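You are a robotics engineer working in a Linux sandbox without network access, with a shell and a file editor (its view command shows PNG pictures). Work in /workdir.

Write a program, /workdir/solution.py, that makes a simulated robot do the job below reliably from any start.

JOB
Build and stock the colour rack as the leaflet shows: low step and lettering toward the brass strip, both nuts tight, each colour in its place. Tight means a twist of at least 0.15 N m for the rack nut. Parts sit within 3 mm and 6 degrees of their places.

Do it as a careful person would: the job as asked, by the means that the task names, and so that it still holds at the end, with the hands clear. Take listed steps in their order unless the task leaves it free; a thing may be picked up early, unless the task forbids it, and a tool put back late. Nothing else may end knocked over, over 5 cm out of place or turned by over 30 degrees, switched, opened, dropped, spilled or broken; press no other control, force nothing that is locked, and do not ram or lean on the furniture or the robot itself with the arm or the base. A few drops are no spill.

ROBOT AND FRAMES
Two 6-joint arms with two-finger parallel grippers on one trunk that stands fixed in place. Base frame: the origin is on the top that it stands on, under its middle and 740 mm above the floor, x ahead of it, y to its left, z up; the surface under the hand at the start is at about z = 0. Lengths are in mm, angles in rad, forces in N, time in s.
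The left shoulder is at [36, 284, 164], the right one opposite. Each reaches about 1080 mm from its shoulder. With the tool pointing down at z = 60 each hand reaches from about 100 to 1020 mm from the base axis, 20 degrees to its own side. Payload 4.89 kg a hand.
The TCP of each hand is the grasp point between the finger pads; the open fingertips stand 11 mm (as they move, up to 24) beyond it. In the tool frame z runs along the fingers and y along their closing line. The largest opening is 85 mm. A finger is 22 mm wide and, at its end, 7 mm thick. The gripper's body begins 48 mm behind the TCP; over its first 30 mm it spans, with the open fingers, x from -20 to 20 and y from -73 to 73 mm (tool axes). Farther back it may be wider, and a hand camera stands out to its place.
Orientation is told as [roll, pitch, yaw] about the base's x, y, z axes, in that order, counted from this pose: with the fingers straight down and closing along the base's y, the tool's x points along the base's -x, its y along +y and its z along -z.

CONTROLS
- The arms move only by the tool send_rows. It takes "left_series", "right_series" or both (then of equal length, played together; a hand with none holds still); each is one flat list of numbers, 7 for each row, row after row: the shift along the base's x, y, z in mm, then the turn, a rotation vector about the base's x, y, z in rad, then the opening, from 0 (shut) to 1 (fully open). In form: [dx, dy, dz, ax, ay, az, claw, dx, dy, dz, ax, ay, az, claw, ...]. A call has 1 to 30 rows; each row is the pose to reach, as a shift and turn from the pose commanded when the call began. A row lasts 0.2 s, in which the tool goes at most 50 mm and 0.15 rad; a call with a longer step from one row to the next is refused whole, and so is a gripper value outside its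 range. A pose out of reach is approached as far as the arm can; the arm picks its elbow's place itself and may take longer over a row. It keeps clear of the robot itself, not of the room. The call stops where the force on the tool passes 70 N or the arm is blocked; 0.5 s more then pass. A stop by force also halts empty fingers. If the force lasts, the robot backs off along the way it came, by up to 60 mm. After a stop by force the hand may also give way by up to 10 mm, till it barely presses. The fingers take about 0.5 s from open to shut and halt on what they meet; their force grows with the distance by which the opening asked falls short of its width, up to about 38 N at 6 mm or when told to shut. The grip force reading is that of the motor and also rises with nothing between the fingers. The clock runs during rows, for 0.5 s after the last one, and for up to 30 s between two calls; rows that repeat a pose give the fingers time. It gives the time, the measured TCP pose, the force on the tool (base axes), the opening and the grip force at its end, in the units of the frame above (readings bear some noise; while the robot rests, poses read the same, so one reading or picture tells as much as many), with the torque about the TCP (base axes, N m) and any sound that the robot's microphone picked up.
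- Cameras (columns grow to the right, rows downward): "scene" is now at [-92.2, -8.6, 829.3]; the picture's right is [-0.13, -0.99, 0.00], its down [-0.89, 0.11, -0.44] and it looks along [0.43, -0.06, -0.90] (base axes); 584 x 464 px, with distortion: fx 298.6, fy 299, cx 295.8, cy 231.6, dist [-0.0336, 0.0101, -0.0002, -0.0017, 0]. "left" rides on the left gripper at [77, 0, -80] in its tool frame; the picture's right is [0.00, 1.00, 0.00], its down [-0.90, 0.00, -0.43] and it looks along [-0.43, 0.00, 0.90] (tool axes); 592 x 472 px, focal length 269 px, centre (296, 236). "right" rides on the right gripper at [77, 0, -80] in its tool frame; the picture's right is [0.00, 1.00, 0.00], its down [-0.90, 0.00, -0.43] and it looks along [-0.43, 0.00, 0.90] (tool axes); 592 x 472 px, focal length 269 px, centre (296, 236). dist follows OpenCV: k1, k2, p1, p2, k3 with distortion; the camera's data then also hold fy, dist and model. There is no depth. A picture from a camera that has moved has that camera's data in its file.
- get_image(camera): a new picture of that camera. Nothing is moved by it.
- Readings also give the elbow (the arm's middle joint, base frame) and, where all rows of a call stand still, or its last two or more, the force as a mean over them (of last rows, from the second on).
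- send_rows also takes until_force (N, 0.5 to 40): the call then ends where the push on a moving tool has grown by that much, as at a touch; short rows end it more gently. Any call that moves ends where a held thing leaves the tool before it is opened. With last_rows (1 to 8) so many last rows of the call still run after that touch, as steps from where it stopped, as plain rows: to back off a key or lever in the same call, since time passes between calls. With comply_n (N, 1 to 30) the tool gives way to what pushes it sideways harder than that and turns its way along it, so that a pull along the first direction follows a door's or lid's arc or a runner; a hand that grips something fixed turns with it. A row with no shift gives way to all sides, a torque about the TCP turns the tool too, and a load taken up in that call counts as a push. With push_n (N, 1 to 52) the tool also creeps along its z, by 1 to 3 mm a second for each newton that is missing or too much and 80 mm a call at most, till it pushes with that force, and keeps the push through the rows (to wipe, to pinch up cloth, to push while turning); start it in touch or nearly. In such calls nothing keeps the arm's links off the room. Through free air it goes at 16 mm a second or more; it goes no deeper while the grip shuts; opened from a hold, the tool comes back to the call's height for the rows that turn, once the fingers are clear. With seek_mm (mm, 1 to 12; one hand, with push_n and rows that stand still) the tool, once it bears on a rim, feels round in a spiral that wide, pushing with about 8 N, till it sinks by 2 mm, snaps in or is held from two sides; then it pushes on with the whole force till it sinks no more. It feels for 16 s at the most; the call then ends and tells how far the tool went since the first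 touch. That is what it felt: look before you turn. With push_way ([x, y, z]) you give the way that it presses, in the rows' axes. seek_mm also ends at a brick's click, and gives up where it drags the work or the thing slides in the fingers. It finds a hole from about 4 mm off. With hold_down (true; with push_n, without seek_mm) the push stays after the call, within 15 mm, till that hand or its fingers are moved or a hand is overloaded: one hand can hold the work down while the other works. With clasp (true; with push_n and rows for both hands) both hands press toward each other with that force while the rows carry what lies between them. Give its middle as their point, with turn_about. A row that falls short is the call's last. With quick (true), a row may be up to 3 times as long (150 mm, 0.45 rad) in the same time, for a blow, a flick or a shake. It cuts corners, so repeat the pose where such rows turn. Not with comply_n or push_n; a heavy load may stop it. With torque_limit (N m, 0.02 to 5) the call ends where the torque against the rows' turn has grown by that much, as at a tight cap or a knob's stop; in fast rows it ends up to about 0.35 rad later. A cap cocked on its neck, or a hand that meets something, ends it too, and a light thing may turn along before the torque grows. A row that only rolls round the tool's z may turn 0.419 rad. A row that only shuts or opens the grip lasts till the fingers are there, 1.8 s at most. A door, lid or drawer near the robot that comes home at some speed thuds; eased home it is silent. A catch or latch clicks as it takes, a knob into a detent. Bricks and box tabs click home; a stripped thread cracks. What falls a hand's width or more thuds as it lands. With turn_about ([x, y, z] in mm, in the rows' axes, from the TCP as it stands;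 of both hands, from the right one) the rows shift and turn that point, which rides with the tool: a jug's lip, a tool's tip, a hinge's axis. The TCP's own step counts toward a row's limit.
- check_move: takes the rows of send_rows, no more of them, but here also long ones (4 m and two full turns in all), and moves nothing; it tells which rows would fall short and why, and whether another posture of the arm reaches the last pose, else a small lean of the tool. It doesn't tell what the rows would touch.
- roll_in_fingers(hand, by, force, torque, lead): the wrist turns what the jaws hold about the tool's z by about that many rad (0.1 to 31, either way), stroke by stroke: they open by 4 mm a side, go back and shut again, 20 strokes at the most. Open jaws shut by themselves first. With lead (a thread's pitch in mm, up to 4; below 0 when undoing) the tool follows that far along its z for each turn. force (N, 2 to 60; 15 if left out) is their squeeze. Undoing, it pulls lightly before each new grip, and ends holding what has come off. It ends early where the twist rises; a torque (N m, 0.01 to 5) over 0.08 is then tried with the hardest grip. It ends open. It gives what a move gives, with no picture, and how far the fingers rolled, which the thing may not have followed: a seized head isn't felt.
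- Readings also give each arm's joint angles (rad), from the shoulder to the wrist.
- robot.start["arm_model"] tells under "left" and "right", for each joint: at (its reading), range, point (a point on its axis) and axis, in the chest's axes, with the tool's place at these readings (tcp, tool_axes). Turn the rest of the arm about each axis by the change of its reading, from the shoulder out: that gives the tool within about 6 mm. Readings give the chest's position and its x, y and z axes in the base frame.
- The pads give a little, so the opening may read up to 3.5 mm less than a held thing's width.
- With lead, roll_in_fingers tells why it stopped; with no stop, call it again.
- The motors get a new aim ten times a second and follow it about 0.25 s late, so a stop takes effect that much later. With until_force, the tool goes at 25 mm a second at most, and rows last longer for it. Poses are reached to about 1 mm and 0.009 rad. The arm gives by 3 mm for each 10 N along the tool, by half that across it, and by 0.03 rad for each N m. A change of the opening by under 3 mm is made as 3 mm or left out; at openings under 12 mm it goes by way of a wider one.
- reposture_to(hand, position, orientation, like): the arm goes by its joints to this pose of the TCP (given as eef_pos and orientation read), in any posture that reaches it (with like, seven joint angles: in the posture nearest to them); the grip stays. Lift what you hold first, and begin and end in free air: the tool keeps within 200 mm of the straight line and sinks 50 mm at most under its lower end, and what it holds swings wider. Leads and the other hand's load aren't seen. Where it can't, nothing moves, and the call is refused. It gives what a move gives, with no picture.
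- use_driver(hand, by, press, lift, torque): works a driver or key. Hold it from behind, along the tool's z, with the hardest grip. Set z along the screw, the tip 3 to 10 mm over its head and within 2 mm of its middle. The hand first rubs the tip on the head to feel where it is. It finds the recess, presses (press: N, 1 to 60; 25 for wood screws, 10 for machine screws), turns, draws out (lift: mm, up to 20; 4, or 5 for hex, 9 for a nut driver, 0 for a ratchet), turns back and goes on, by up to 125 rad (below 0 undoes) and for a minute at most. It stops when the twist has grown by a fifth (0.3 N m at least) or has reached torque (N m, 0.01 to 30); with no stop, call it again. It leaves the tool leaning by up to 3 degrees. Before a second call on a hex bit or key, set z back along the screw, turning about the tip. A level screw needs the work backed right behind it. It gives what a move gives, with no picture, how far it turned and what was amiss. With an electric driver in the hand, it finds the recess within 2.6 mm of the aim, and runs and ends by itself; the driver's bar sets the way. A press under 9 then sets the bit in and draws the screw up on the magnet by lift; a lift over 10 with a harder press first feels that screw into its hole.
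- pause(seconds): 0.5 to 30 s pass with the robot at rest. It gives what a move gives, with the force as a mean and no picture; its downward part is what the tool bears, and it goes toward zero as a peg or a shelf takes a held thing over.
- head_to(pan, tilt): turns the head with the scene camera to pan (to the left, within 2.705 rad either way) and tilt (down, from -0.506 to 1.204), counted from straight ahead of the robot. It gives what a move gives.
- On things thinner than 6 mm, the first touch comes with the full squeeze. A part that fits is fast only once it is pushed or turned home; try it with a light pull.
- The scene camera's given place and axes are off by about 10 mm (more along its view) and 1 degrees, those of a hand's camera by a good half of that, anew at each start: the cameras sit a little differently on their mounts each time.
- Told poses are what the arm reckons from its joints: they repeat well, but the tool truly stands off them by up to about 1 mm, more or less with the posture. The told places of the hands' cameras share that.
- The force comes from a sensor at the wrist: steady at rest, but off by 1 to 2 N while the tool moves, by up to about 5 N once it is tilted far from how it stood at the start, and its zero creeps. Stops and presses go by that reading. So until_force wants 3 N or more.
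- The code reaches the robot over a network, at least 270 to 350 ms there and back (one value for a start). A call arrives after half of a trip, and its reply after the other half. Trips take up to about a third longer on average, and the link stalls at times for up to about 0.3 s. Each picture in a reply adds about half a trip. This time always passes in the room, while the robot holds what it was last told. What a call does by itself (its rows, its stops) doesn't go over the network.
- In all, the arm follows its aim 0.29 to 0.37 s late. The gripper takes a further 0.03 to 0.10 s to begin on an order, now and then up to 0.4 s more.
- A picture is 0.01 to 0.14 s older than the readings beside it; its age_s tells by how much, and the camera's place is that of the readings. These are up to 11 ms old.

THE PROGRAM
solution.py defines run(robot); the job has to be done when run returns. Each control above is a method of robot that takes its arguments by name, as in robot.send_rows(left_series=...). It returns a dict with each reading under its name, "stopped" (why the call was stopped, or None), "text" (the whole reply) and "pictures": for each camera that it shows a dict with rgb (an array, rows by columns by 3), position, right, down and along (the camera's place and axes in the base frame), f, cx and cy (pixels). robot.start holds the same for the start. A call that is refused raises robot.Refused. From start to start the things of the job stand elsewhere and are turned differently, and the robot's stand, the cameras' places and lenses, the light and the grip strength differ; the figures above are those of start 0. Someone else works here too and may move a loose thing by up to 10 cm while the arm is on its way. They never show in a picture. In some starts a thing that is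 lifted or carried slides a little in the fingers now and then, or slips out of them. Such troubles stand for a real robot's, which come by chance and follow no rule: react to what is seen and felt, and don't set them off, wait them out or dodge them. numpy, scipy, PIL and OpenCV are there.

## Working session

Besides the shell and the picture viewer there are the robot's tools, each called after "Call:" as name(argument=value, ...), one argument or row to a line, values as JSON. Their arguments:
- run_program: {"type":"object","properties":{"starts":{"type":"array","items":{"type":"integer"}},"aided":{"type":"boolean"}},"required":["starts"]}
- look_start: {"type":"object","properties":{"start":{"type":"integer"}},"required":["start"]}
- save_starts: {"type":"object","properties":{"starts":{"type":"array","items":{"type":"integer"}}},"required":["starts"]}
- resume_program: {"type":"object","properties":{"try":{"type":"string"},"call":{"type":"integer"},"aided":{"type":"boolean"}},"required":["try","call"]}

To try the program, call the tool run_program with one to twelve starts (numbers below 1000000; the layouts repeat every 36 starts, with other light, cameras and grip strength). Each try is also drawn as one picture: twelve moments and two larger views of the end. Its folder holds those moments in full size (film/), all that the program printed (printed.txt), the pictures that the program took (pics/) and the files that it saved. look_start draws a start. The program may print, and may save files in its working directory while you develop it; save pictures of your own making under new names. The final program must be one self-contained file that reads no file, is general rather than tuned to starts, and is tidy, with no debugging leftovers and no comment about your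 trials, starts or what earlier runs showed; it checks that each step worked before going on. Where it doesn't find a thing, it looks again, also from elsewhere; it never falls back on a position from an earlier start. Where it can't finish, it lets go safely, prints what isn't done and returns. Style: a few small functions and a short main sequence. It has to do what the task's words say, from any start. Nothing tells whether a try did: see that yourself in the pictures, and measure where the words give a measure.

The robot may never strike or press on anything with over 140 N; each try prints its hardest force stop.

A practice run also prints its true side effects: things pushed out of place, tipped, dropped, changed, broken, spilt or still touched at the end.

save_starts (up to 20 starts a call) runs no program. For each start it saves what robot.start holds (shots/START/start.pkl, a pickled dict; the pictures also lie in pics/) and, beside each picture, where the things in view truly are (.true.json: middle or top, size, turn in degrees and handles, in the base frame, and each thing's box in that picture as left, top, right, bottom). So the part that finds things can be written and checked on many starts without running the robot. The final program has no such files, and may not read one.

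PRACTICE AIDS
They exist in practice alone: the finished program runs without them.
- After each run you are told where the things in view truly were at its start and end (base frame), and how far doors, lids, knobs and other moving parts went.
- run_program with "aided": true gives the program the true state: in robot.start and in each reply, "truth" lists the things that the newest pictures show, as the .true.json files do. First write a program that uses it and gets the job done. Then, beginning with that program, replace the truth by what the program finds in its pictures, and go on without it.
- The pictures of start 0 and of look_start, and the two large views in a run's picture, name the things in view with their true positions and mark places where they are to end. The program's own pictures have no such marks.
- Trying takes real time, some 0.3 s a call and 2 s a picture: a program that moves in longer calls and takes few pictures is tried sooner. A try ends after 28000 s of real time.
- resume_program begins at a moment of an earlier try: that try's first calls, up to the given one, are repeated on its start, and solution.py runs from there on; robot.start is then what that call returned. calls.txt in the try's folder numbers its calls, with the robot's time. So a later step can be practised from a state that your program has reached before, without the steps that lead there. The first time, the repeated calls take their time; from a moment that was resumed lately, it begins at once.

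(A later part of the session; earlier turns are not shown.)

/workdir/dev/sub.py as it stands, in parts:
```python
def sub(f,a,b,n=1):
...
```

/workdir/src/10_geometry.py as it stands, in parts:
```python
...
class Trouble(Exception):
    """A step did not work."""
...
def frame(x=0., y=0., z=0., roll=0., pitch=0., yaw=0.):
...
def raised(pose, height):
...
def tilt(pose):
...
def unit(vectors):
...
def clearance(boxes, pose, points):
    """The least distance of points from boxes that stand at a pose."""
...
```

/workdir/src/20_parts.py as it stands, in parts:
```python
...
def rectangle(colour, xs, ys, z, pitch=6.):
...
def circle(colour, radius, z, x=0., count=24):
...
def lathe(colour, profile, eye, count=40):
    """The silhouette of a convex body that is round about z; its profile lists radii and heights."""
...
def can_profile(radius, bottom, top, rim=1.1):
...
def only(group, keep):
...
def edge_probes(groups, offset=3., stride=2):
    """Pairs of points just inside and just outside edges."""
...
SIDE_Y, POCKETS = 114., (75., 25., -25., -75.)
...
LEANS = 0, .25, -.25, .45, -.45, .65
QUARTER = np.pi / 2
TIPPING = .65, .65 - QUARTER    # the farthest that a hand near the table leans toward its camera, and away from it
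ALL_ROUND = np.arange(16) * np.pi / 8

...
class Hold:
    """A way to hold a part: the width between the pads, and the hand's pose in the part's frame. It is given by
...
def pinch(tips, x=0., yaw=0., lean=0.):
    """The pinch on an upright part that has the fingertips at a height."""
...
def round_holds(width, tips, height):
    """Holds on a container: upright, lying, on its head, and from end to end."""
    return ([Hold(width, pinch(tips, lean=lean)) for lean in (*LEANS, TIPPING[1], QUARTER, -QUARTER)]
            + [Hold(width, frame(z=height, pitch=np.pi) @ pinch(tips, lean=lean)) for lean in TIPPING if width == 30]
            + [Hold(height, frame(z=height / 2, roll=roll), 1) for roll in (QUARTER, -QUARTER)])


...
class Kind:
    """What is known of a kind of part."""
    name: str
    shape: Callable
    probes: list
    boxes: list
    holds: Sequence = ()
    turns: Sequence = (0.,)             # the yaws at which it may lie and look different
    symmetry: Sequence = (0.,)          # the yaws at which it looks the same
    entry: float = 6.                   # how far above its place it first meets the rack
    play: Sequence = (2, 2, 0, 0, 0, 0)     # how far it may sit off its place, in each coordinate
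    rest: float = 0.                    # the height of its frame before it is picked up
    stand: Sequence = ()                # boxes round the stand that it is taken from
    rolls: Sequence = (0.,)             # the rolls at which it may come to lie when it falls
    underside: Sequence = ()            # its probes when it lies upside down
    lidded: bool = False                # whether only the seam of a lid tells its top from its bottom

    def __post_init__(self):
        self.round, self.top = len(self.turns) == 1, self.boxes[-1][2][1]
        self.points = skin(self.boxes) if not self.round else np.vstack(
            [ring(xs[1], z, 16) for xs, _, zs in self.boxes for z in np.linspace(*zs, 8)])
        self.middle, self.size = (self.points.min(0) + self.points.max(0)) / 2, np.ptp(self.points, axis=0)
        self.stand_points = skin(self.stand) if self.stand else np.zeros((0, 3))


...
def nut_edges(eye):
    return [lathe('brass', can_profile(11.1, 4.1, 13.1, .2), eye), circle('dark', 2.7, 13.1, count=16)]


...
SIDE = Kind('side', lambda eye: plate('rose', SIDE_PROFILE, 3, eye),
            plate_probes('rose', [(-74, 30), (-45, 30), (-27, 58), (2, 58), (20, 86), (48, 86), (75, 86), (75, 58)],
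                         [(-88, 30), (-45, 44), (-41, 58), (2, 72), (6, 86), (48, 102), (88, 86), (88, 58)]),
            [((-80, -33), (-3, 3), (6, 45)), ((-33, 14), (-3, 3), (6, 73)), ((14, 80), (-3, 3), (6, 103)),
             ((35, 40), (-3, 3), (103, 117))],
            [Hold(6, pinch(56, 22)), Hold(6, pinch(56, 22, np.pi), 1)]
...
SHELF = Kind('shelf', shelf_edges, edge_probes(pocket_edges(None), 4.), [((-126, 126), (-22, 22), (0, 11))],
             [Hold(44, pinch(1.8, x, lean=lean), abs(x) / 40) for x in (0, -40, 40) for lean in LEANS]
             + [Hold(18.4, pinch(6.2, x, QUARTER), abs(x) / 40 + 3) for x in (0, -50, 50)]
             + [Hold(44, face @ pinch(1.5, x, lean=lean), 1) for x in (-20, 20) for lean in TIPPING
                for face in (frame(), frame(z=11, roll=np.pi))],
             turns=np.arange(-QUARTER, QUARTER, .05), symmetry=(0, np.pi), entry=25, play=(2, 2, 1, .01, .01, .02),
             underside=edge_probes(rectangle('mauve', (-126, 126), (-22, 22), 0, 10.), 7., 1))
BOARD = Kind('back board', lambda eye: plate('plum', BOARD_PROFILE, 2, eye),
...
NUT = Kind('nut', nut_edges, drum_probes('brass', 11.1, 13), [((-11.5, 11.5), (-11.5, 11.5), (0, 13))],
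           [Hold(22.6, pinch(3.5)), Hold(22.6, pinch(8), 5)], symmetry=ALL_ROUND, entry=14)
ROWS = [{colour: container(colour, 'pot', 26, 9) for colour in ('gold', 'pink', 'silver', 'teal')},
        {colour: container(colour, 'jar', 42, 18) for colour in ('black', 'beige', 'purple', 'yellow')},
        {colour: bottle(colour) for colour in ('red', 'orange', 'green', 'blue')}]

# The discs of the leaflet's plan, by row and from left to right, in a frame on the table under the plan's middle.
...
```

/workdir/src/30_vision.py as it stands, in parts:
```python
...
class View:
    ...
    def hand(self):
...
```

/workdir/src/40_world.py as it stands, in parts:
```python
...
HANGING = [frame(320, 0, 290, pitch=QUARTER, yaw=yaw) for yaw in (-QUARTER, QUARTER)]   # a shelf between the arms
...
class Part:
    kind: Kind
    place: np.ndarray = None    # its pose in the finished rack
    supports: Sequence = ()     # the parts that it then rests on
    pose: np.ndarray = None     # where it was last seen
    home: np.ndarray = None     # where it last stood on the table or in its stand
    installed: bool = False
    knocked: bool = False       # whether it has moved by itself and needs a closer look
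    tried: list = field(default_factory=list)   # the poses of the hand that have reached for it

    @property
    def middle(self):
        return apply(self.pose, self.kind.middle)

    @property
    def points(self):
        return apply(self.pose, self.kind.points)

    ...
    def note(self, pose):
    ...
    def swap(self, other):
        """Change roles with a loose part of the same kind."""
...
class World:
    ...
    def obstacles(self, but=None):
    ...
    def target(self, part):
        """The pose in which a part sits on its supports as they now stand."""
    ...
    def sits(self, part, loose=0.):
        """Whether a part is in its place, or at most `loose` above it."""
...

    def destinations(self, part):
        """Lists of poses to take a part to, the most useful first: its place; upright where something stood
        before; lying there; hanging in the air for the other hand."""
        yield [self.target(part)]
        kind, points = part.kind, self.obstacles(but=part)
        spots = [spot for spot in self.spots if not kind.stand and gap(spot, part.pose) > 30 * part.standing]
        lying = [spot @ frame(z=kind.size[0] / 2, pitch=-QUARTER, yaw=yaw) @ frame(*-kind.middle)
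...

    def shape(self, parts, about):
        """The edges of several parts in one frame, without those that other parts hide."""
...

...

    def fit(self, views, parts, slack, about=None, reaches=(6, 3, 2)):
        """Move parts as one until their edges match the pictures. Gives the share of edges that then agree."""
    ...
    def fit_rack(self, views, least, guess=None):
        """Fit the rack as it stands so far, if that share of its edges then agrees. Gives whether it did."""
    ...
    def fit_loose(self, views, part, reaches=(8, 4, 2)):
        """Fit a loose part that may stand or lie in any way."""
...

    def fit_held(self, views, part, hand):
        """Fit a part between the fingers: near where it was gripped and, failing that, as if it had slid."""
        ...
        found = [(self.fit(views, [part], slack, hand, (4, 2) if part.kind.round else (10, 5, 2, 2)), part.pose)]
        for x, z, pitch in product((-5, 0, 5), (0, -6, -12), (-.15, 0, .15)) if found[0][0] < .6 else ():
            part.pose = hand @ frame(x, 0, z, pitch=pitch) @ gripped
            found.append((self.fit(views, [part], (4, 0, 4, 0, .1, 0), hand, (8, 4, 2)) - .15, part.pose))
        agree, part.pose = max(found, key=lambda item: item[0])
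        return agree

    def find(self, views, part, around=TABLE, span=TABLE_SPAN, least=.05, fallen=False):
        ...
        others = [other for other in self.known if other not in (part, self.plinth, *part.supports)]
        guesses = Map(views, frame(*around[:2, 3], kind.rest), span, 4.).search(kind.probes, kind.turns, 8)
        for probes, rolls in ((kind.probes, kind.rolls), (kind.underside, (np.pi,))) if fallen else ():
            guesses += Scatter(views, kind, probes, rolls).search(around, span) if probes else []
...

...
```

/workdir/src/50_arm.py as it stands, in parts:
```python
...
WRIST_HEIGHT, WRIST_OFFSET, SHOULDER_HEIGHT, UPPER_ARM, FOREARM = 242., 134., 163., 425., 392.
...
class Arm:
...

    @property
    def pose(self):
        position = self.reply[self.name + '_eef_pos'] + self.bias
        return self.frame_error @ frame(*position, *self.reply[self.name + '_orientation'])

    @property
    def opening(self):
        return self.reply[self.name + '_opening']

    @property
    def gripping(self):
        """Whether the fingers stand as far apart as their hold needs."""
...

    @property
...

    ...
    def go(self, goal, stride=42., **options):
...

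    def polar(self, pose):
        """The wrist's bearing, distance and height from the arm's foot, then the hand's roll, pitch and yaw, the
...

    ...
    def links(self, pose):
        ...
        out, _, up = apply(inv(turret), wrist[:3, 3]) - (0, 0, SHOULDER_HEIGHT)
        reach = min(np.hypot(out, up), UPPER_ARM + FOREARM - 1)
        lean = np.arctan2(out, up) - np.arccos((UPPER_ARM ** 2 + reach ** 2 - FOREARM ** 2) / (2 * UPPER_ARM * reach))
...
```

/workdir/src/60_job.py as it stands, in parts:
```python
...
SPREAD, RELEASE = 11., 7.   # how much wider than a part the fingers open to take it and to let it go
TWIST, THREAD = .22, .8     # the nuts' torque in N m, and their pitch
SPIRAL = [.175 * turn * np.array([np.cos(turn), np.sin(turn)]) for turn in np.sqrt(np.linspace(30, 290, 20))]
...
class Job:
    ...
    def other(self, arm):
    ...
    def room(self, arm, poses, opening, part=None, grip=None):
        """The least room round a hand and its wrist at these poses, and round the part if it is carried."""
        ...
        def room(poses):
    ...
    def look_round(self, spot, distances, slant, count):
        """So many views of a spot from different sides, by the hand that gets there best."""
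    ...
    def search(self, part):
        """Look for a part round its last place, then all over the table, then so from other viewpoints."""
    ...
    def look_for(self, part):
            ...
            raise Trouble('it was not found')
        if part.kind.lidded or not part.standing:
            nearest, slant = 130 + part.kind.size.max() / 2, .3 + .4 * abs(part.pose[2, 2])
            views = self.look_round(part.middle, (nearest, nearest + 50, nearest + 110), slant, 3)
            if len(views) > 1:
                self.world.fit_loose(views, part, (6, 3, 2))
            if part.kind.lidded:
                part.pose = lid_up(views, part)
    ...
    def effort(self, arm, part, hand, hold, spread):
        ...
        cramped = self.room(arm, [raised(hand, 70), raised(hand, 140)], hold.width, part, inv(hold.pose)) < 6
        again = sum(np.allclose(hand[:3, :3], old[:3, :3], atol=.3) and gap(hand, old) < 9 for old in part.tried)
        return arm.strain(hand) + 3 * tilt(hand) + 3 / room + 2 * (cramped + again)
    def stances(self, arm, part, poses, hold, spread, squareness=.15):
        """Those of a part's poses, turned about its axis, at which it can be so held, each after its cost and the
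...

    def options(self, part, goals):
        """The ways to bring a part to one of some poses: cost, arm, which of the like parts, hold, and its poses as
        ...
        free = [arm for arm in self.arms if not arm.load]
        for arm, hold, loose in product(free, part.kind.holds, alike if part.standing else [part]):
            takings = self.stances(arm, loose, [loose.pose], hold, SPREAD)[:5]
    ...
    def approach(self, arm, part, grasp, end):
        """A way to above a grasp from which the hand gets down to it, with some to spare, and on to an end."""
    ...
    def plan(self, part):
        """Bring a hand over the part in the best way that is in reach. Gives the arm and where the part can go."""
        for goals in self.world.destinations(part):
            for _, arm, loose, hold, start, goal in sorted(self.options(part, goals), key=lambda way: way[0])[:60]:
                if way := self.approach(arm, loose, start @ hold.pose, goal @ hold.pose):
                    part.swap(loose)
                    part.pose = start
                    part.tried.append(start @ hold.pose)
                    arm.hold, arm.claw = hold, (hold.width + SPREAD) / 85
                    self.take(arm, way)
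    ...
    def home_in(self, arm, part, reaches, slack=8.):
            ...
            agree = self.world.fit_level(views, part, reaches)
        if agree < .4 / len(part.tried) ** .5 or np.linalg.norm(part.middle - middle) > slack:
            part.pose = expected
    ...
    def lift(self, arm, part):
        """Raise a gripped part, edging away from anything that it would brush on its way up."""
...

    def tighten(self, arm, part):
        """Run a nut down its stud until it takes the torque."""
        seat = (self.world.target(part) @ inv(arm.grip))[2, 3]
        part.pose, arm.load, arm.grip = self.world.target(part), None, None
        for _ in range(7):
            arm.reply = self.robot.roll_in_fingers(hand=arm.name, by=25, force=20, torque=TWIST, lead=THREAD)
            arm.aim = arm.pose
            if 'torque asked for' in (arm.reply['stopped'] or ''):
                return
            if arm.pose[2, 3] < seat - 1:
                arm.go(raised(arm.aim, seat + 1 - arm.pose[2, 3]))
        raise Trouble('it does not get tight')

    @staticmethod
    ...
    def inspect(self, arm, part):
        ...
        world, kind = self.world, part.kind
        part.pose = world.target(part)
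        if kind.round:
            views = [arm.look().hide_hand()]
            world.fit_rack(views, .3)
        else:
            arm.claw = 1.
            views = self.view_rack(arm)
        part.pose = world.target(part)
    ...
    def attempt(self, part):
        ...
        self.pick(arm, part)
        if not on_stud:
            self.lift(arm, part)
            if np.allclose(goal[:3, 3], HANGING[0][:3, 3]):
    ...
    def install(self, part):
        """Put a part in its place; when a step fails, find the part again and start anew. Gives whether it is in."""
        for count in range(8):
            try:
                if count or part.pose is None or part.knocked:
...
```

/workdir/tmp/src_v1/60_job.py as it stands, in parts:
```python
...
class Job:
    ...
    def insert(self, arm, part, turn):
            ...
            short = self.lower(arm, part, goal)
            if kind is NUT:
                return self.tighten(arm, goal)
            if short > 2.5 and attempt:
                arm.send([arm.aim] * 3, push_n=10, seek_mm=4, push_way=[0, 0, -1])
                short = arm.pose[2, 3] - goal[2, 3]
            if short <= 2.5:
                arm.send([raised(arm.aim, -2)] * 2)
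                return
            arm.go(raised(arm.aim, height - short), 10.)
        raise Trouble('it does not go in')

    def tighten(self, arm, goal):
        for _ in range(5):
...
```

View /workdir/tmp/m.png

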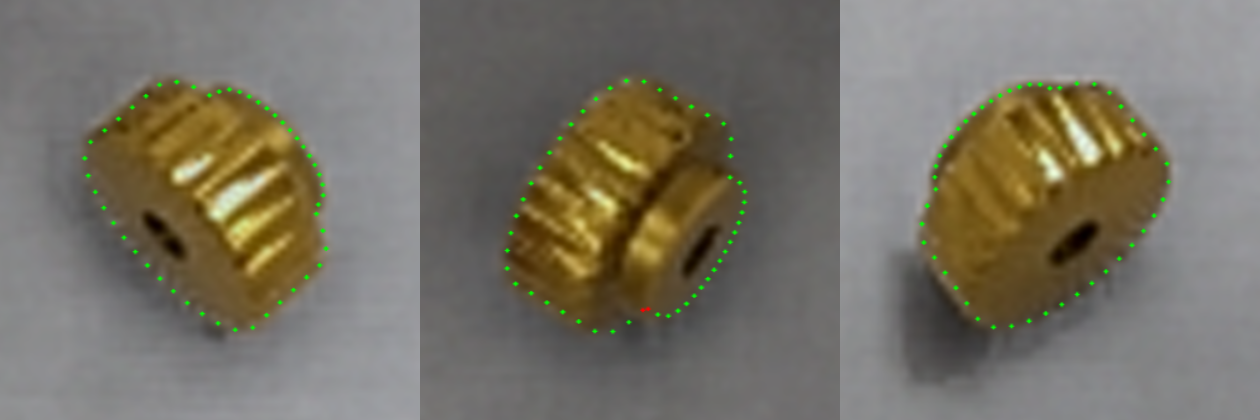

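```bash
cd /workdir && cat > tmp/torq.py <<'E'
import numpy as np
def run(robot):
    r = robot.start
    def rows(a, **k): return robot.send_rows(**{H+'_series': list(a)}, **k)
    def home(r):
        dz = Z - r[H+'_eef_pos'][2]; turned = -r[H+'_orientation'][2]; n = int(abs(turned) / .14) + 2
        return rows([v for k in list(range(1, n+1)) + [n] for v in (0,0,dz,0,0,turned*k/n,.41)])
    def mz(n=8):
        v = [robot.pause(seconds=.5)[H+'_moment'][2] for _ in range(n)]; return np.mean(v), np.std(v), v[0]
    for plan in PLANS:
        for by, torque in plan:
            r = home(r)
            r = robot.roll_in_fingers(hand=H, by=by, force=60, torque=torque, lead=.8); print('roll', torque, (r['stopped'] or '')[:50], r['fingers rolled'], r.get('heard'))
        r = home(r); zero = mz(12); r = rows([0,0,0,0,0,0,0]*5); print('zero %.3f sd %.3f' % zero[:2], 'grip', r[H+'_finger_force'])
        out = []
        for k in range(9):
            r = rows([0,0,0,0,0,.012,0]*2); m = mz(6); out.append('%.3f:%.2f/%.2f' % (r[H+'_orientation'][2], r[H+'_moment'][2] - zero[0], m[0] - zero[0]))
        print(' '.join(out))
        r = rows([v for k in (1,2,3,3) for v in (0,0,0,0,0,.13*k,0)]); r = rows([0,0,0,0,0,0,.41]*3)
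E
(cat tmp/torq.py; echo "H, Z, PLANS = 'left', 133.2, [[(12,.17)], [(12,.17),(1.5,.3)], [(12,.17),(5,.3)]]") > solution.py
```

```text
(no output)
```

Call:
resume_program(
  try="038_start19",
  call=280,
)

```text
start 19: the program ran to its end; ended at 1139 s after 247 calls; force stops 0; side effects: none; picture: runs/041_start19/film.png
truly, at the start (base frame, mm): marble plinth middle [407.0, 35.0, 9.0], turned -92.0 degrees; stepped side middle [298.0, 280.0, 62.0], turned -94.0 degrees; stepped side middle [295.0, 228.0, 62.0], turned -94.0 degrees; rack shelf middle [335.0, -189.0, 6.0], turned 19.0 degrees; rack shelf middle [342.0, -423.0, 6.0], turned -24.0 degrees; rack shelf middle [379.0, -306.0, 6.0], turned -2.0 degrees; back board middle [637.0, -193.0, 69.0], turned -117.0 degrees; gold glitter pot middle [161.0, -80.0, 13.0], turned 125.0 degrees; pink glitter pot middle [264.0, -54.0, 13.0], turned -72.0 degrees; silver glitter pot middle [217.0, 81.0, 13.0], turned 138.0 degrees; teal glitter pot middle [173.0, -14.0, 13.0], turned 117.0 degrees; black powder jar middle [140.0, 176.0, 21.0], turned 67.0 degrees; purple powder jar middle [335.0, 362.0, 21.0], turned -96.0 degrees; yellow powder jar middle [233.0, 350.0, 21.0], turned -98.0 degrees; red lacquer bottle middle [213.0, 412.0, 34.0], turned -118.0 degrees; orange lacquer bottle middle [325.0, 431.0, 34.0], turned 132.0 degrees
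truly, at the end (base frame, mm): marble plinth middle [407.0, 35.0, 9.0], turned -92.0 degrees; stepped side middle [407.0, -79.0, 64.0], turned -91.0 degrees; stepped side middle [412.0, 149.0, 64.0], turned -92.0 degrees; rack shelf middle [353.0, 36.0, 44.0], turned -91.0 degrees; rack shelf middle [447.0, 34.0, 100.0], turned 89.0 degrees; rack shelf middle [400.0, 35.0, 72.0], turned 89.0 degrees; back board middle [637.0, -193.0, 69.0], turned -117.0 degrees; gold glitter pot middle [161.0, -80.0, 13.0], turned 125.0 degrees; pink glitter pot middle [264.0, -54.0, 13.0], turned -72.0 degrees; silver glitter pot middle [217.0, 81.0, 13.0], turned 138.0 degrees; teal glitter pot middle [173.0, -14.0, 13.0], turned 117.0 degrees; black powder jar middle [140.0, 176.0, 21.0], turned 67.0 degrees; beige powder jar middle [116.0, 274.0, 21.0], turned 113.0 degrees; purple powder jar middle [335.0, 362.0, 21.0], turned -96.0 degrees; yellow powder jar middle [233.0, 350.0, 21.0], turned -98.0 degrees; red lacquer bottle middle [213.0, 412.0, 34.0], turned -118.0 degrees
roll 0.17 the twist at the wrist rose to the torque asked fo 3.351 None
zero -0.003 sd 0.004 grip 19.7
0.011:-0.15/-0.03 0.019:-0.11/-0.03 0.037:-0.11/-0.03 0.044:-0.12/-0.04 0.054:-0.12/-0.03 0.072:-0.10/-0.03 0.080:-0.09/-0.02 0.095:-0.10/-0.01 0.105:-0.07/-0.01
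roll 0.17 the twist at the wrist rose to the torque asked fo 0.017 None
roll 0.3  1.501 None
zero 0.022 sd 0.004 grip 20.1
0.011:-0.11/-0.03 0.019:-0.11/-0.03 0.030:-0.12/-0.03 0.047:-0.11/-0.03 0.056:-0.10/-0.03 0.065:-0.10/-0.03 0.082:-0.11/-0.02 0.091:-0.10/-0.02 0.106:-0.11/-0.03
roll 0.17 the twist at the wrist rose to the torque asked fo 0.332 None
roll 0.3  4.992 None
zero 0.013 sd 0.005 grip 20.0
0.008:-0.12/-0.03 0.017:-0.11/-0.04 0.033:-0.10/-0.02 0.042:-0.10/-0.02 0.051:-0.12/-0.02 0.068:-0.08/-0.01 0.077:-0.09/-0.01 0.094:-0.08/-0.02 0.101:-0.08/-0.02
```

```bash
cd /workdir && cat runs/041_start19/printed.txt; (cat tmp/torq.py; echo "H, Z, PLANS = 'right', 133.2, [[(12,.15)], [(12,.22)], [(12,.3)], [(4,.45)], [(4,1.5)]]") > solution.py; python3 - <<'E'
import pickle,glob
E
grep -h "picked" runs/038_start12/log.txt | head -2
```

```text
roll 0.17 the twist at the wrist rose to the torque asked fo 3.351 None
zero -0.003 sd 0.004 grip 19.7
0.011:-0.15/-0.03 0.019:-0.11/-0.03 0.037:-0.11/-0.03 0.044:-0.12/-0.04 0.054:-0.12/-0.03 0.072:-0.10/-0.03 0.080:-0.09/-0.02 0.095:-0.10/-0.01 0.105:-0.07/-0.01
roll 0.17 the twist at the wrist rose to the torque asked fo 0.017 None
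roll 0.3  1.501 None
zero 0.022 sd 0.004 grip 20.1
0.011:-0.11/-0.03 0.019:-0.11/-0.03 0.030:-0.12/-0.03 0.047:-0.11/-0.03 0.056:-0.10/-0.03 0.065:-0.10/-0.03 0.082:-0.11/-0.02 0.091:-0.10/-0.02 0.106:-0.11/-0.03
roll 0.17 the twist at the wrist rose to the torque asked fo 0.332 None
roll 0.3  4.992 None
zero 0.013 sd 0.005 grip 20.0
0.008:-0.12/-0.03 0.017:-0.11/-0.04 0.033:-0.10/-0.02 0.042:-0.10/-0.02 0.051:-0.12/-0.02 0.068:-0.08/-0.01 0.077:-0.09/-0.01 0.094:-0.08/-0.02 0.101:-0.08/-0.02
[81 164s]  picked, opening 6.1 F [-0.4, 0.7, 0.6]
[114 227s]  picked, opening 6.1 F [-0.3, 0.4, 0.2]
```

Call:
resume_program(
  try="038_start12",
  call=250,
)

```text
start 12: the program ran to its end; ended at 1277 s after 405 calls; force stops 0; side effects: none; picture: runs/042_start12/film.png
truly, at the start (base frame, mm): marble plinth middle [403.0, -163.0, 9.0], turned -83.0 degrees; stepped side middle [339.0, 81.0, 62.0], turned -90.0 degrees; stepped side middle [339.0, 29.0, 62.0], turned -90.0 degrees; rack shelf middle [399.0, -364.0, 6.0], turned 3.0 degrees; rack shelf middle [333.0, -435.0, 6.0], turned 1.0 degrees; rack shelf middle [413.0, -564.0, 6.0], turned -150.0 degrees; back board middle [626.0, -391.0, 69.0], turned -78.0 degrees; gold glitter pot middle [211.0, -239.0, 13.0], turned -154.0 degrees; pink glitter pot middle [254.0, -157.0, 13.0], turned 30.0 degrees; silver glitter pot middle [234.0, 189.0, 13.0], turned -38.0 degrees; teal glitter pot middle [173.0, -142.0, 13.0], turned -60.0 degrees; black powder jar middle [90.0, -60.0, 21.0], turned 162.0 degrees; beige powder jar middle [90.0, 236.0, 21.0], turned -37.0 degrees; purple powder jar middle [317.0, 227.0, 21.0], turned -56.0 degrees; yellow powder jar middle [196.0, -12.0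, 21.0], turned -165.0 degrees; red lacquer bottle middle [482.0, 132.0, 34.0], turned 106.0 degrees
truly, at the end (base frame, mm): marble plinth middle [403.0, -163.0, 9.0], turned -83.0 degrees; stepped side middle [422.0, -276.0, 64.0], turned -83.0 degrees; stepped side middle [391.0, -50.0, 64.0], turned -83.0 degrees; rack shelf middle [350.0, -170.0, 44.0], turned -82.0 degrees; rack shelf middle [397.0, -165.0, 72.0], turned -82.0 degrees; rack shelf middle [444.0, -159.0, 100.0], turned 98.0 degrees; back board middle [626.0, -391.0, 69.0], turned -78.0 degrees; gold glitter pot middle [211.0, -239.0, 13.0], turned -154.0 degrees; pink glitter pot middle [254.0, -157.0, 13.0], turned 30.0 degrees; silver glitter pot middle [234.0, 189.0, 13.0], turned -38.0 degrees; teal glitter pot middle [173.0, -142.0, 13.0], turned -60.0 degrees; black powder jar middle [90.0, -60.0, 21.0], turned 162.0 degrees; beige powder jar middle [90.0, 236.0, 21.0], turned -37.0 degrees; purple powder jar middle [317.0, 227.0, 21.0], turned -56.0 degrees; yellow powder jar middle [196.0, -12.0, 21.0], turned -165.0 degrees; red lacquer bottle middle [482.0, 132.0, 34.0], turned 106.0 degrees
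roll 0.15 the twist at the wrist rose to the torque asked fo 4.224 None
zero -0.001 sd 0.003 grip 32.6
0.010:-0.08/-0.02 0.021:-0.13/-0.02 0.033:-0.11/-0.02 0.046:-0.08/-0.02 0.056:-0.09/-0.03 0.075:-0.08/-0.01 0.084:-0.06/-0.01 0.094:-0.07/-0.01 0.107:-0.07/-0.00
roll 0.22 the twist at the wrist rose to the torque asked fo 0.489 None
zero 0.032 sd 0.006 grip 32.2
0.007:-0.10/-0.05 0.015:-0.14/-0.04 0.030:-0.21/-0.08 0.040:-0.19/-0.06 0.056:-0.16/-0.06 0.065:-0.15/-0.06 0.080:-0.21/-0.05 0.089:-0.10/-0.05 0.106:-0.17/-0.05
roll 0.3 the twist at the wrist rose to the torque asked fo 0.611 None
zero 0.000 sd 0.007 grip 32.6
0.003:-0.21/-0.04 0.019:-0.23/-0.05 0.029:-0.17/-0.05 0.045:-0.21/-0.05 0.054:-0.14/-0.04 0.068:-0.24/-0.05 0.079:-0.13/-0.06 0.094:-0.21/-0.03 0.105:-0.10/-0.04
roll 0.45  3.997 None
zero 0.001 sd 0.006 grip 32.4
0.005:-0.22/-0.05 0.014:-0.18/-0.05 0.029:-0.22/-0.05 0.038:-0.17/-0.05 0.054:-0.21/-0.04 0.064:-0.15/-0.03 0.073:-0.21/-0.03 0.089:-0.19/-0.03 0.100:-0.15/-0.03
roll 1.5  3.997 None
zero -0.001 sd 0.006 grip 32.7
0.002:-0.17/-0.05 0.017:-0.21/-0.06 0.026:-0.17/-0.06 0.035:-0.24/-0.07 0.052:-0.21/-0.06 0.063:-0.22/-0.06 0.073:-0.17/-0.06 0.087:-0.21/-0.05 0.098:-0.18/-0.06
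```

```bash
cd /workdir && cat runs/042_start12/printed.txt
```

```text
roll 0.15 the twist at the wrist rose to the torque asked fo 4.224 None
zero -0.001 sd 0.003 grip 32.6
0.010:-0.08/-0.02 0.021:-0.13/-0.02 0.033:-0.11/-0.02 0.046:-0.08/-0.02 0.056:-0.09/-0.03 0.075:-0.08/-0.01 0.084:-0.06/-0.01 0.094:-0.07/-0.01 0.107:-0.07/-0.00
roll 0.22 the twist at the wrist rose to the torque asked fo 0.489 None
zero 0.032 sd 0.006 grip 32.2
0.007:-0.10/-0.05 0.015:-0.14/-0.04 0.030:-0.21/-0.08 0.040:-0.19/-0.06 0.056:-0.16/-0.06 0.065:-0.15/-0.06 0.080:-0.21/-0.05 0.089:-0.10/-0.05 0.106:-0.17/-0.05
roll 0.3 the twist at the wrist rose to the torque asked fo 0.611 None
zero 0.000 sd 0.007 grip 32.6
0.003:-0.21/-0.04 0.019:-0.23/-0.05 0.029:-0.17/-0.05 0.045:-0.21/-0.05 0.054:-0.14/-0.04 0.068:-0.24/-0.05 0.079:-0.13/-0.06 0.094:-0.21/-0.03 0.105:-0.10/-0.04
roll 0.45  3.997 None
zero 0.001 sd 0.006 grip 32.4
0.005:-0.22/-0.05 0.014:-0.18/-0.05 0.029:-0.22/-0.05 0.038:-0.17/-0.05 0.054:-0.21/-0.04 0.064:-0.15/-0.03 0.073:-0.21/-0.03 0.089:-0.19/-0.03 0.100:-0.15/-0.03
roll 1.5  3.997 None
zero -0.001 sd 0.006 grip 32.7
0.002:-0.17/-0.05 0.017:-0.21/-0.06 0.026:-0.17/-0.06 0.035:-0.24/-0.07 0.052:-0.21/-0.06 0.063:-0.22/-0.06 0.073:-0.17/-0.06 0.087:-0.21/-0.05 0.098:-0.18/-0.06
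```

```bash
cd /workdir
rm -rf tmp/src_v4; cp -r src tmp/src_v4; cat dev/sub.py; cat > tmp/ed.py <<'E'
exec(open('dev/sub.py').read())
P,W,A,J='src/20_parts.py','src/40_world.py','src/50_arm.py','src/60_job.py'
# nut
sub(P,'''    return [lathe('brass', can_profile(11.1, 4.1, 13.1, .2), eye), circle('dark', 2.7, 13.1, count=16)]
''','''    hull = lathe('brass', [(7, 0)] + can_profile(11.1, 4.1, 13.1, .2), eye)
    holes = [circle('dark', 2.7, z, count=16) for z, way in ((0, -1), (13.1, 1)) if way * unit(eye)[2] > .5]
    return [only(hull, abs(hull[1][:, 2] - 2) > 1.7)] + holes
''')
sub(P,'''           [Hold(22.6, pinch(3.5)), Hold(22.6, pinch(8), 5)], symmetry=ALL_ROUND, entry=14)
''','''           [Hold(22.6, pinch(3.5)), Hold(22.6, pinch(8), 5)]
           + [Hold(22.6, pinch(1, -1.5 * np.sign(lean), lean=lean)) for lean in LYING_LEANS[1:]]
           + [Hold(22.6, frame(z=13, pitch=np.pi) @ pinch(1, -1.5 * np.sign(lean), lean=lean)) for lean in TIPPING],
           symmetry=ALL_ROUND, entry=14, rolls=(0, QUARTER, np.pi), twins=[frame(z=z, pitch=np.pi) for z in (13, 17)])
''')
sub(P,'''ALL_ROUND = ''','''LYING_LEANS = *LEANS, TIPPING[1], QUARTER, -QUARTER
ALL_ROUND = ''')
sub(P,"for lean in (*LEANS, TIPPING[1], QUARTER, -QUARTER)]","for lean in LYING_LEANS]")
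sub(P,'''    lidded: bool''','''    twins: Sequence = ()                # poses in its own frame at which it looks nearly the same
    lidded: bool''')
sub(P,'''             underside=edge_probes(rectangle('mauve', (-126, 126), (-22, 22), 0, 10.), 7., 1))''',
'''             underside=edge_probes(rectangle('mauve', (-126, 126), (-22, 22), 0, 10.), 7., 1),
             twins=[frame(x) for x in (-100, -50, 50, 100)])''')
# world
sub(W,'''    tried: list = field(default_factory=list)   # the poses of the hand that have reached for it
''','''    attempts: int = 0           # how often a hand has come for it
    tried: list = field(default_factory=list)   # the grasps on it that have been taken or found out of reach
''')
s=open(W).read(); a=s.index('    def destinations(self, part):'); b=s.index('    def shape(self, parts, about):')
s=s[:a]+'''    @property
    def splay(self):
        """How much farther apart the sides' studs stand than the notches of the board."""
        return gap(*map(self.target, self.nuts)) - 2 * SIDE_Y

    def free(self, part, poses):
        """Those of some poses at which a part would have room."""
        points = self.obstacles(but=part)
        return [pose for pose in poses if clearance(part.kind.boxes, pose, points) > 20]

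'''+s[b:]; open(W,'w').write(s)
sub(W,'''    def fit_held(self''','''    def fit_twins(self, views, part):
        """Fit a loose part as it is thought to lie and in each way that looks nearly the same, and keep the best."""
        found = []
        for part.pose in [part.pose] + [part.pose @ twin for twin in part.kind.twins]:
            found.append((self.fit_loose(views, part, (6, 3, 2)), part.pose))
        part.note(max(found, key=lambda item: item[0])[1])

    def fit_held(self''')
sub(W,'''        for x, z, pitch in product((-5, 0, 5), (0, -6, -12), (-.15, 0, .15)) if found[0][0] < .6 else ():
            part.pose = hand @ frame(x, 0, z, pitch=pitch) @ gripped
            found.append((self.fit(views, [part], (4, 0, 4, 0, .1, 0), hand, (8, 4, 2)) - .15, part.pose))
''','''        doubt = .3 if part.kind.round else .15
        for x, z, pitch in product((-5, 0, 5), (0, -6, -12), (-.15, 0, .15)) if found[0][0] < .6 else ():
            part.pose = hand @ frame(x, 0, z, pitch=pitch) @ gripped
            found.append((self.fit(views, [part], (4, 0, 4, 0, .1, 0), hand, (8, 4, 2)) - doubt, part.pose))
''')
sub(W,'''        guesses = Map(views, frame(*around[:2, 3], kind.rest), span, 4.).search(kind.probes, kind.turns, 8)
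''','''        chart, guesses = Map(views, frame(*around[:2, 3], kind.rest), span, 4.), []
        for turns in np.array_split(kind.turns, 2 if kind is SIDE else 1):
            guesses += chart.search(kind.probes, turns, 8)
''')
# arm
sub(A,"reach = min(np.hypot(out, up), UPPER_ARM + FOREARM - 1)","reach = np.clip(np.hypot(out, up), UPPER_ARM - FOREARM + 1, UPPER_ARM + FOREARM - 1)")
# job
sub(J,"TWIST, THREAD = .22, .8     # the nuts' torque in N m, and their pitch","THREAD = .8                 # the nuts' pitch\nTIGHT, NIP = .16, .3        # the least torque in N m that a nut must take, and the most that it is given")
sub(J,'''        if part.kind.lidded or not part.standing:
            nearest, slant = 130 + part.kind.size.max() / 2, .3 + .4 * abs(part.pose[2, 2])
            views = self.look_round(part.middle, (nearest, nearest + 50, nearest + 110), slant, 3)
            if len(views) > 1:
                self.world.fit_loose(views, part, (6, 3, 2))
''','''        if part.kind.round or not part.standing:
            nearest, slant = 130 + part.kind.size.max() / 2, .3 + .4 * abs(part.pose[2, 2])
            views = self.look_round(part.middle, (nearest, nearest + 50, nearest + 110), slant, 3)
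            if len(views) > 1:
                self.world.fit_twins(views, part)
''')
sub(J,'''    def options(self, part, goals):''','''    def readiness(self, part, pose):
        """What it would cost to take a part that lies at a pose with a hold that can set it upright."""
        holds = [hold for hold in part.kind.holds if tilt(hold.pose) < 1]
        return min((cost for arm, hold in product(self.arms, holds)
                    for cost, _ in self.stances(arm, part, [pose], hold, SPREAD)), default=np.inf)

    def destinations(self, part):
        """Holds and poses to take a part to, the most useful first: its place; upright where something stood
        before; lying there, ready to be set upright; hanging in the air for the other hand."""
        world, kind = self.world, part.kind
        yield [hold for hold in kind.holds if kind is not NUT or tilt(hold.pose) < .1], [world.target(part)]
        spots = [spot for spot in world.spots if not kind.stand]
        yield kind.holds, world.free(part, [spot for spot in spots if gap(spot, part.pose) > 30 * part.standing])
        if kind.round and not part.standing:
            lying = [spot @ frame(z=kind.size[0] / 2, pitch=-QUARTER, yaw=yaw) @ frame(*-kind.middle)
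                     for spot in spots if gap(spot, part.pose) > 40 for yaw in ALL_ROUND[::2]]
            lying = sorted(world.free(part, lying), key=lambda pose: self.readiness(part, pose))
            yield from ((kind.holds, lying[first:first + 12]) for first in range(0, len(lying), 12))
        if kind is SHELF and tilt(part.pose) > 2:
            yield kind.holds, world.free(part, HANGING)

    def options(self, part, holds, goals):''')
sub(J,"product(free, part.kind.holds, alike","product(free, holds, alike")
sub(J,'''        for goals in self.world.destinations(part):
            for _, arm, loose, hold, start, goal in sorted(self.options(part, goals), key=lambda way: way[0])[:60]:
                if way := self.approach(arm, loose, start @ hold.pose, goal @ hold.pose):
                    part.swap(loose)
                    part.pose = start
                    part.tried.append(start @ hold.pose)
''','''        for destination in self.destinations(part):
            options = sorted(self.options(part, *destination), key=lambda option: option[0])
            for _, arm, loose, hold, start, goal in options[:60]:
                loose.tried.append(start @ hold.pose)
                if way := self.approach(arm, loose, start @ hold.pose, goal @ hold.pose):
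                    part.swap(loose)
                    part.pose, part.attempts = start, part.attempts + 1
''')
sub(J,"agree < .4 / len(part.tried) ** .5","agree < .4 / part.attempts ** .5")
sub(J,"again = sum(np.allclose","again = any(np.allclose")
sub(J,'''    def tighten(self, arm, part):
        """Run a nut down its stud until it takes the torque."""
        seat = (self.world.target(part) @ inv(arm.grip))[2, 3]
        part.pose, arm.load, arm.grip = self.world.target(part), None, None
        for _ in range(7):
            arm.reply = self.robot.roll_in_fingers(hand=arm.name, by=25, force=20, torque=TWIST, lead=THREAD)
            arm.aim = arm.pose
            if 'torque asked for' in (arm.reply['stopped'] or ''):
                return
            if arm.pose[2, 3] < seat - 1:
                arm.go(raised(arm.aim, seat + 1 - arm.pose[2, 3]))
        raise Trouble('it does not get tight')
''','''    def slacken(self, arm, part):
        """Ease a nut that is on its stud, and draw its side to the right distance from the other."""
        world, (side,) = self.world, part.supports
        shift = frame(*-world.splay * np.sign(side.place[1, 3]) * world.plinth.pose[:3, 1])
        arm.go(shift @ arm.aim @ frame(yaw=.5))
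        side.pose = shift @ side.pose

    def tighten(self, arm, part):
        """Run a nut down its stud until it takes the torque, then nip it up as far as the fingers hold."""
        seat = (self.world.target(part) @ inv(arm.grip))[2, 3]
        part.pose, arm.load, arm.grip = self.world.target(part), None, None
        for torque in np.linspace(TIGHT + .03, TIGHT, 7):
            tight = arm.roll(25, torque, THREAD)
            if arm.pose[2, 3] < seat - 1:
                arm.go(raised(arm.aim, seat + 1 - arm.pose[2, 3]))
            if tight:
                return arm.roll(1.5, NIP, THREAD)
        raise Trouble('it does not get tight')
''')
sub(A,'''    def polar(self''','''    def roll(self, angle, torque, lead):
        """Screw down what stands between the fingers. Gives whether it took the torque."""
        self.reply = self.robot.roll_in_fingers(hand=self.name, by=angle, force=60, torque=float(torque), lead=lead)
        self.aim = self.pose
        return 'torque asked for' in (self.reply['stopped'] or '')

    def polar(self''')
sub(J,'''            world.fit_rack(views, .3)
        else:
            arm.claw = 1.
''','''            world.fit_rack(views, .3)
        else:
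            arm.claw = 1.
''')
sub(J,'''        part.pose = world.target(part)
        if world.fit(views, [part], kind.play, reaches=(4, 2)) < .35 or not world.sits(part):
            raise Trouble('it does not sit in its place')
        part.installed = True
''','''        if kind is NUT:
            clamped = [piece for nut in world.nuts if nut.installed for piece in (nut, *nut.supports)]
            world.fit(views, world.shelves[2:] + clamped, (1, 1, 0, 0, 0, .005), reaches=(2, 2))
        part.pose = world.target(part)
        if world.fit(views, [part], kind.play, reaches=(4, 2)) < .35 or not world.sits(part):
            raise Trouble('it does not sit in its place')
        if kind is NUT:
            part.supports[0].pose = frame(*(part.pose - world.target(part))[:2, 3]) @ part.supports[0].pose
            if clamped and abs(world.splay) > 1 + .1 * part.attempts:
                raise Trouble('it holds its side at the wrong distance for the back board')
        part.installed = True
''')
sub(J,'''        if not on_stud:
            self.lift(arm, part)''','''        if on_stud:
            self.slacken(arm, part)
        else:
            self.lift(arm, part)''')
sub(J,"for count in range(8):\n            try","for count in range(12):\n            try")
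E
python3 tmp/ed.py && dev/build.sh - && echo ok
```

```text
def sub(f,a,b,n=1):
    f='/workdir/'+f; s=open(f).read(); assert a in s,(f,a); open(f,'w').write(s.replace(a,b) if n==0 else s.replace(a,b,n))
ok
```

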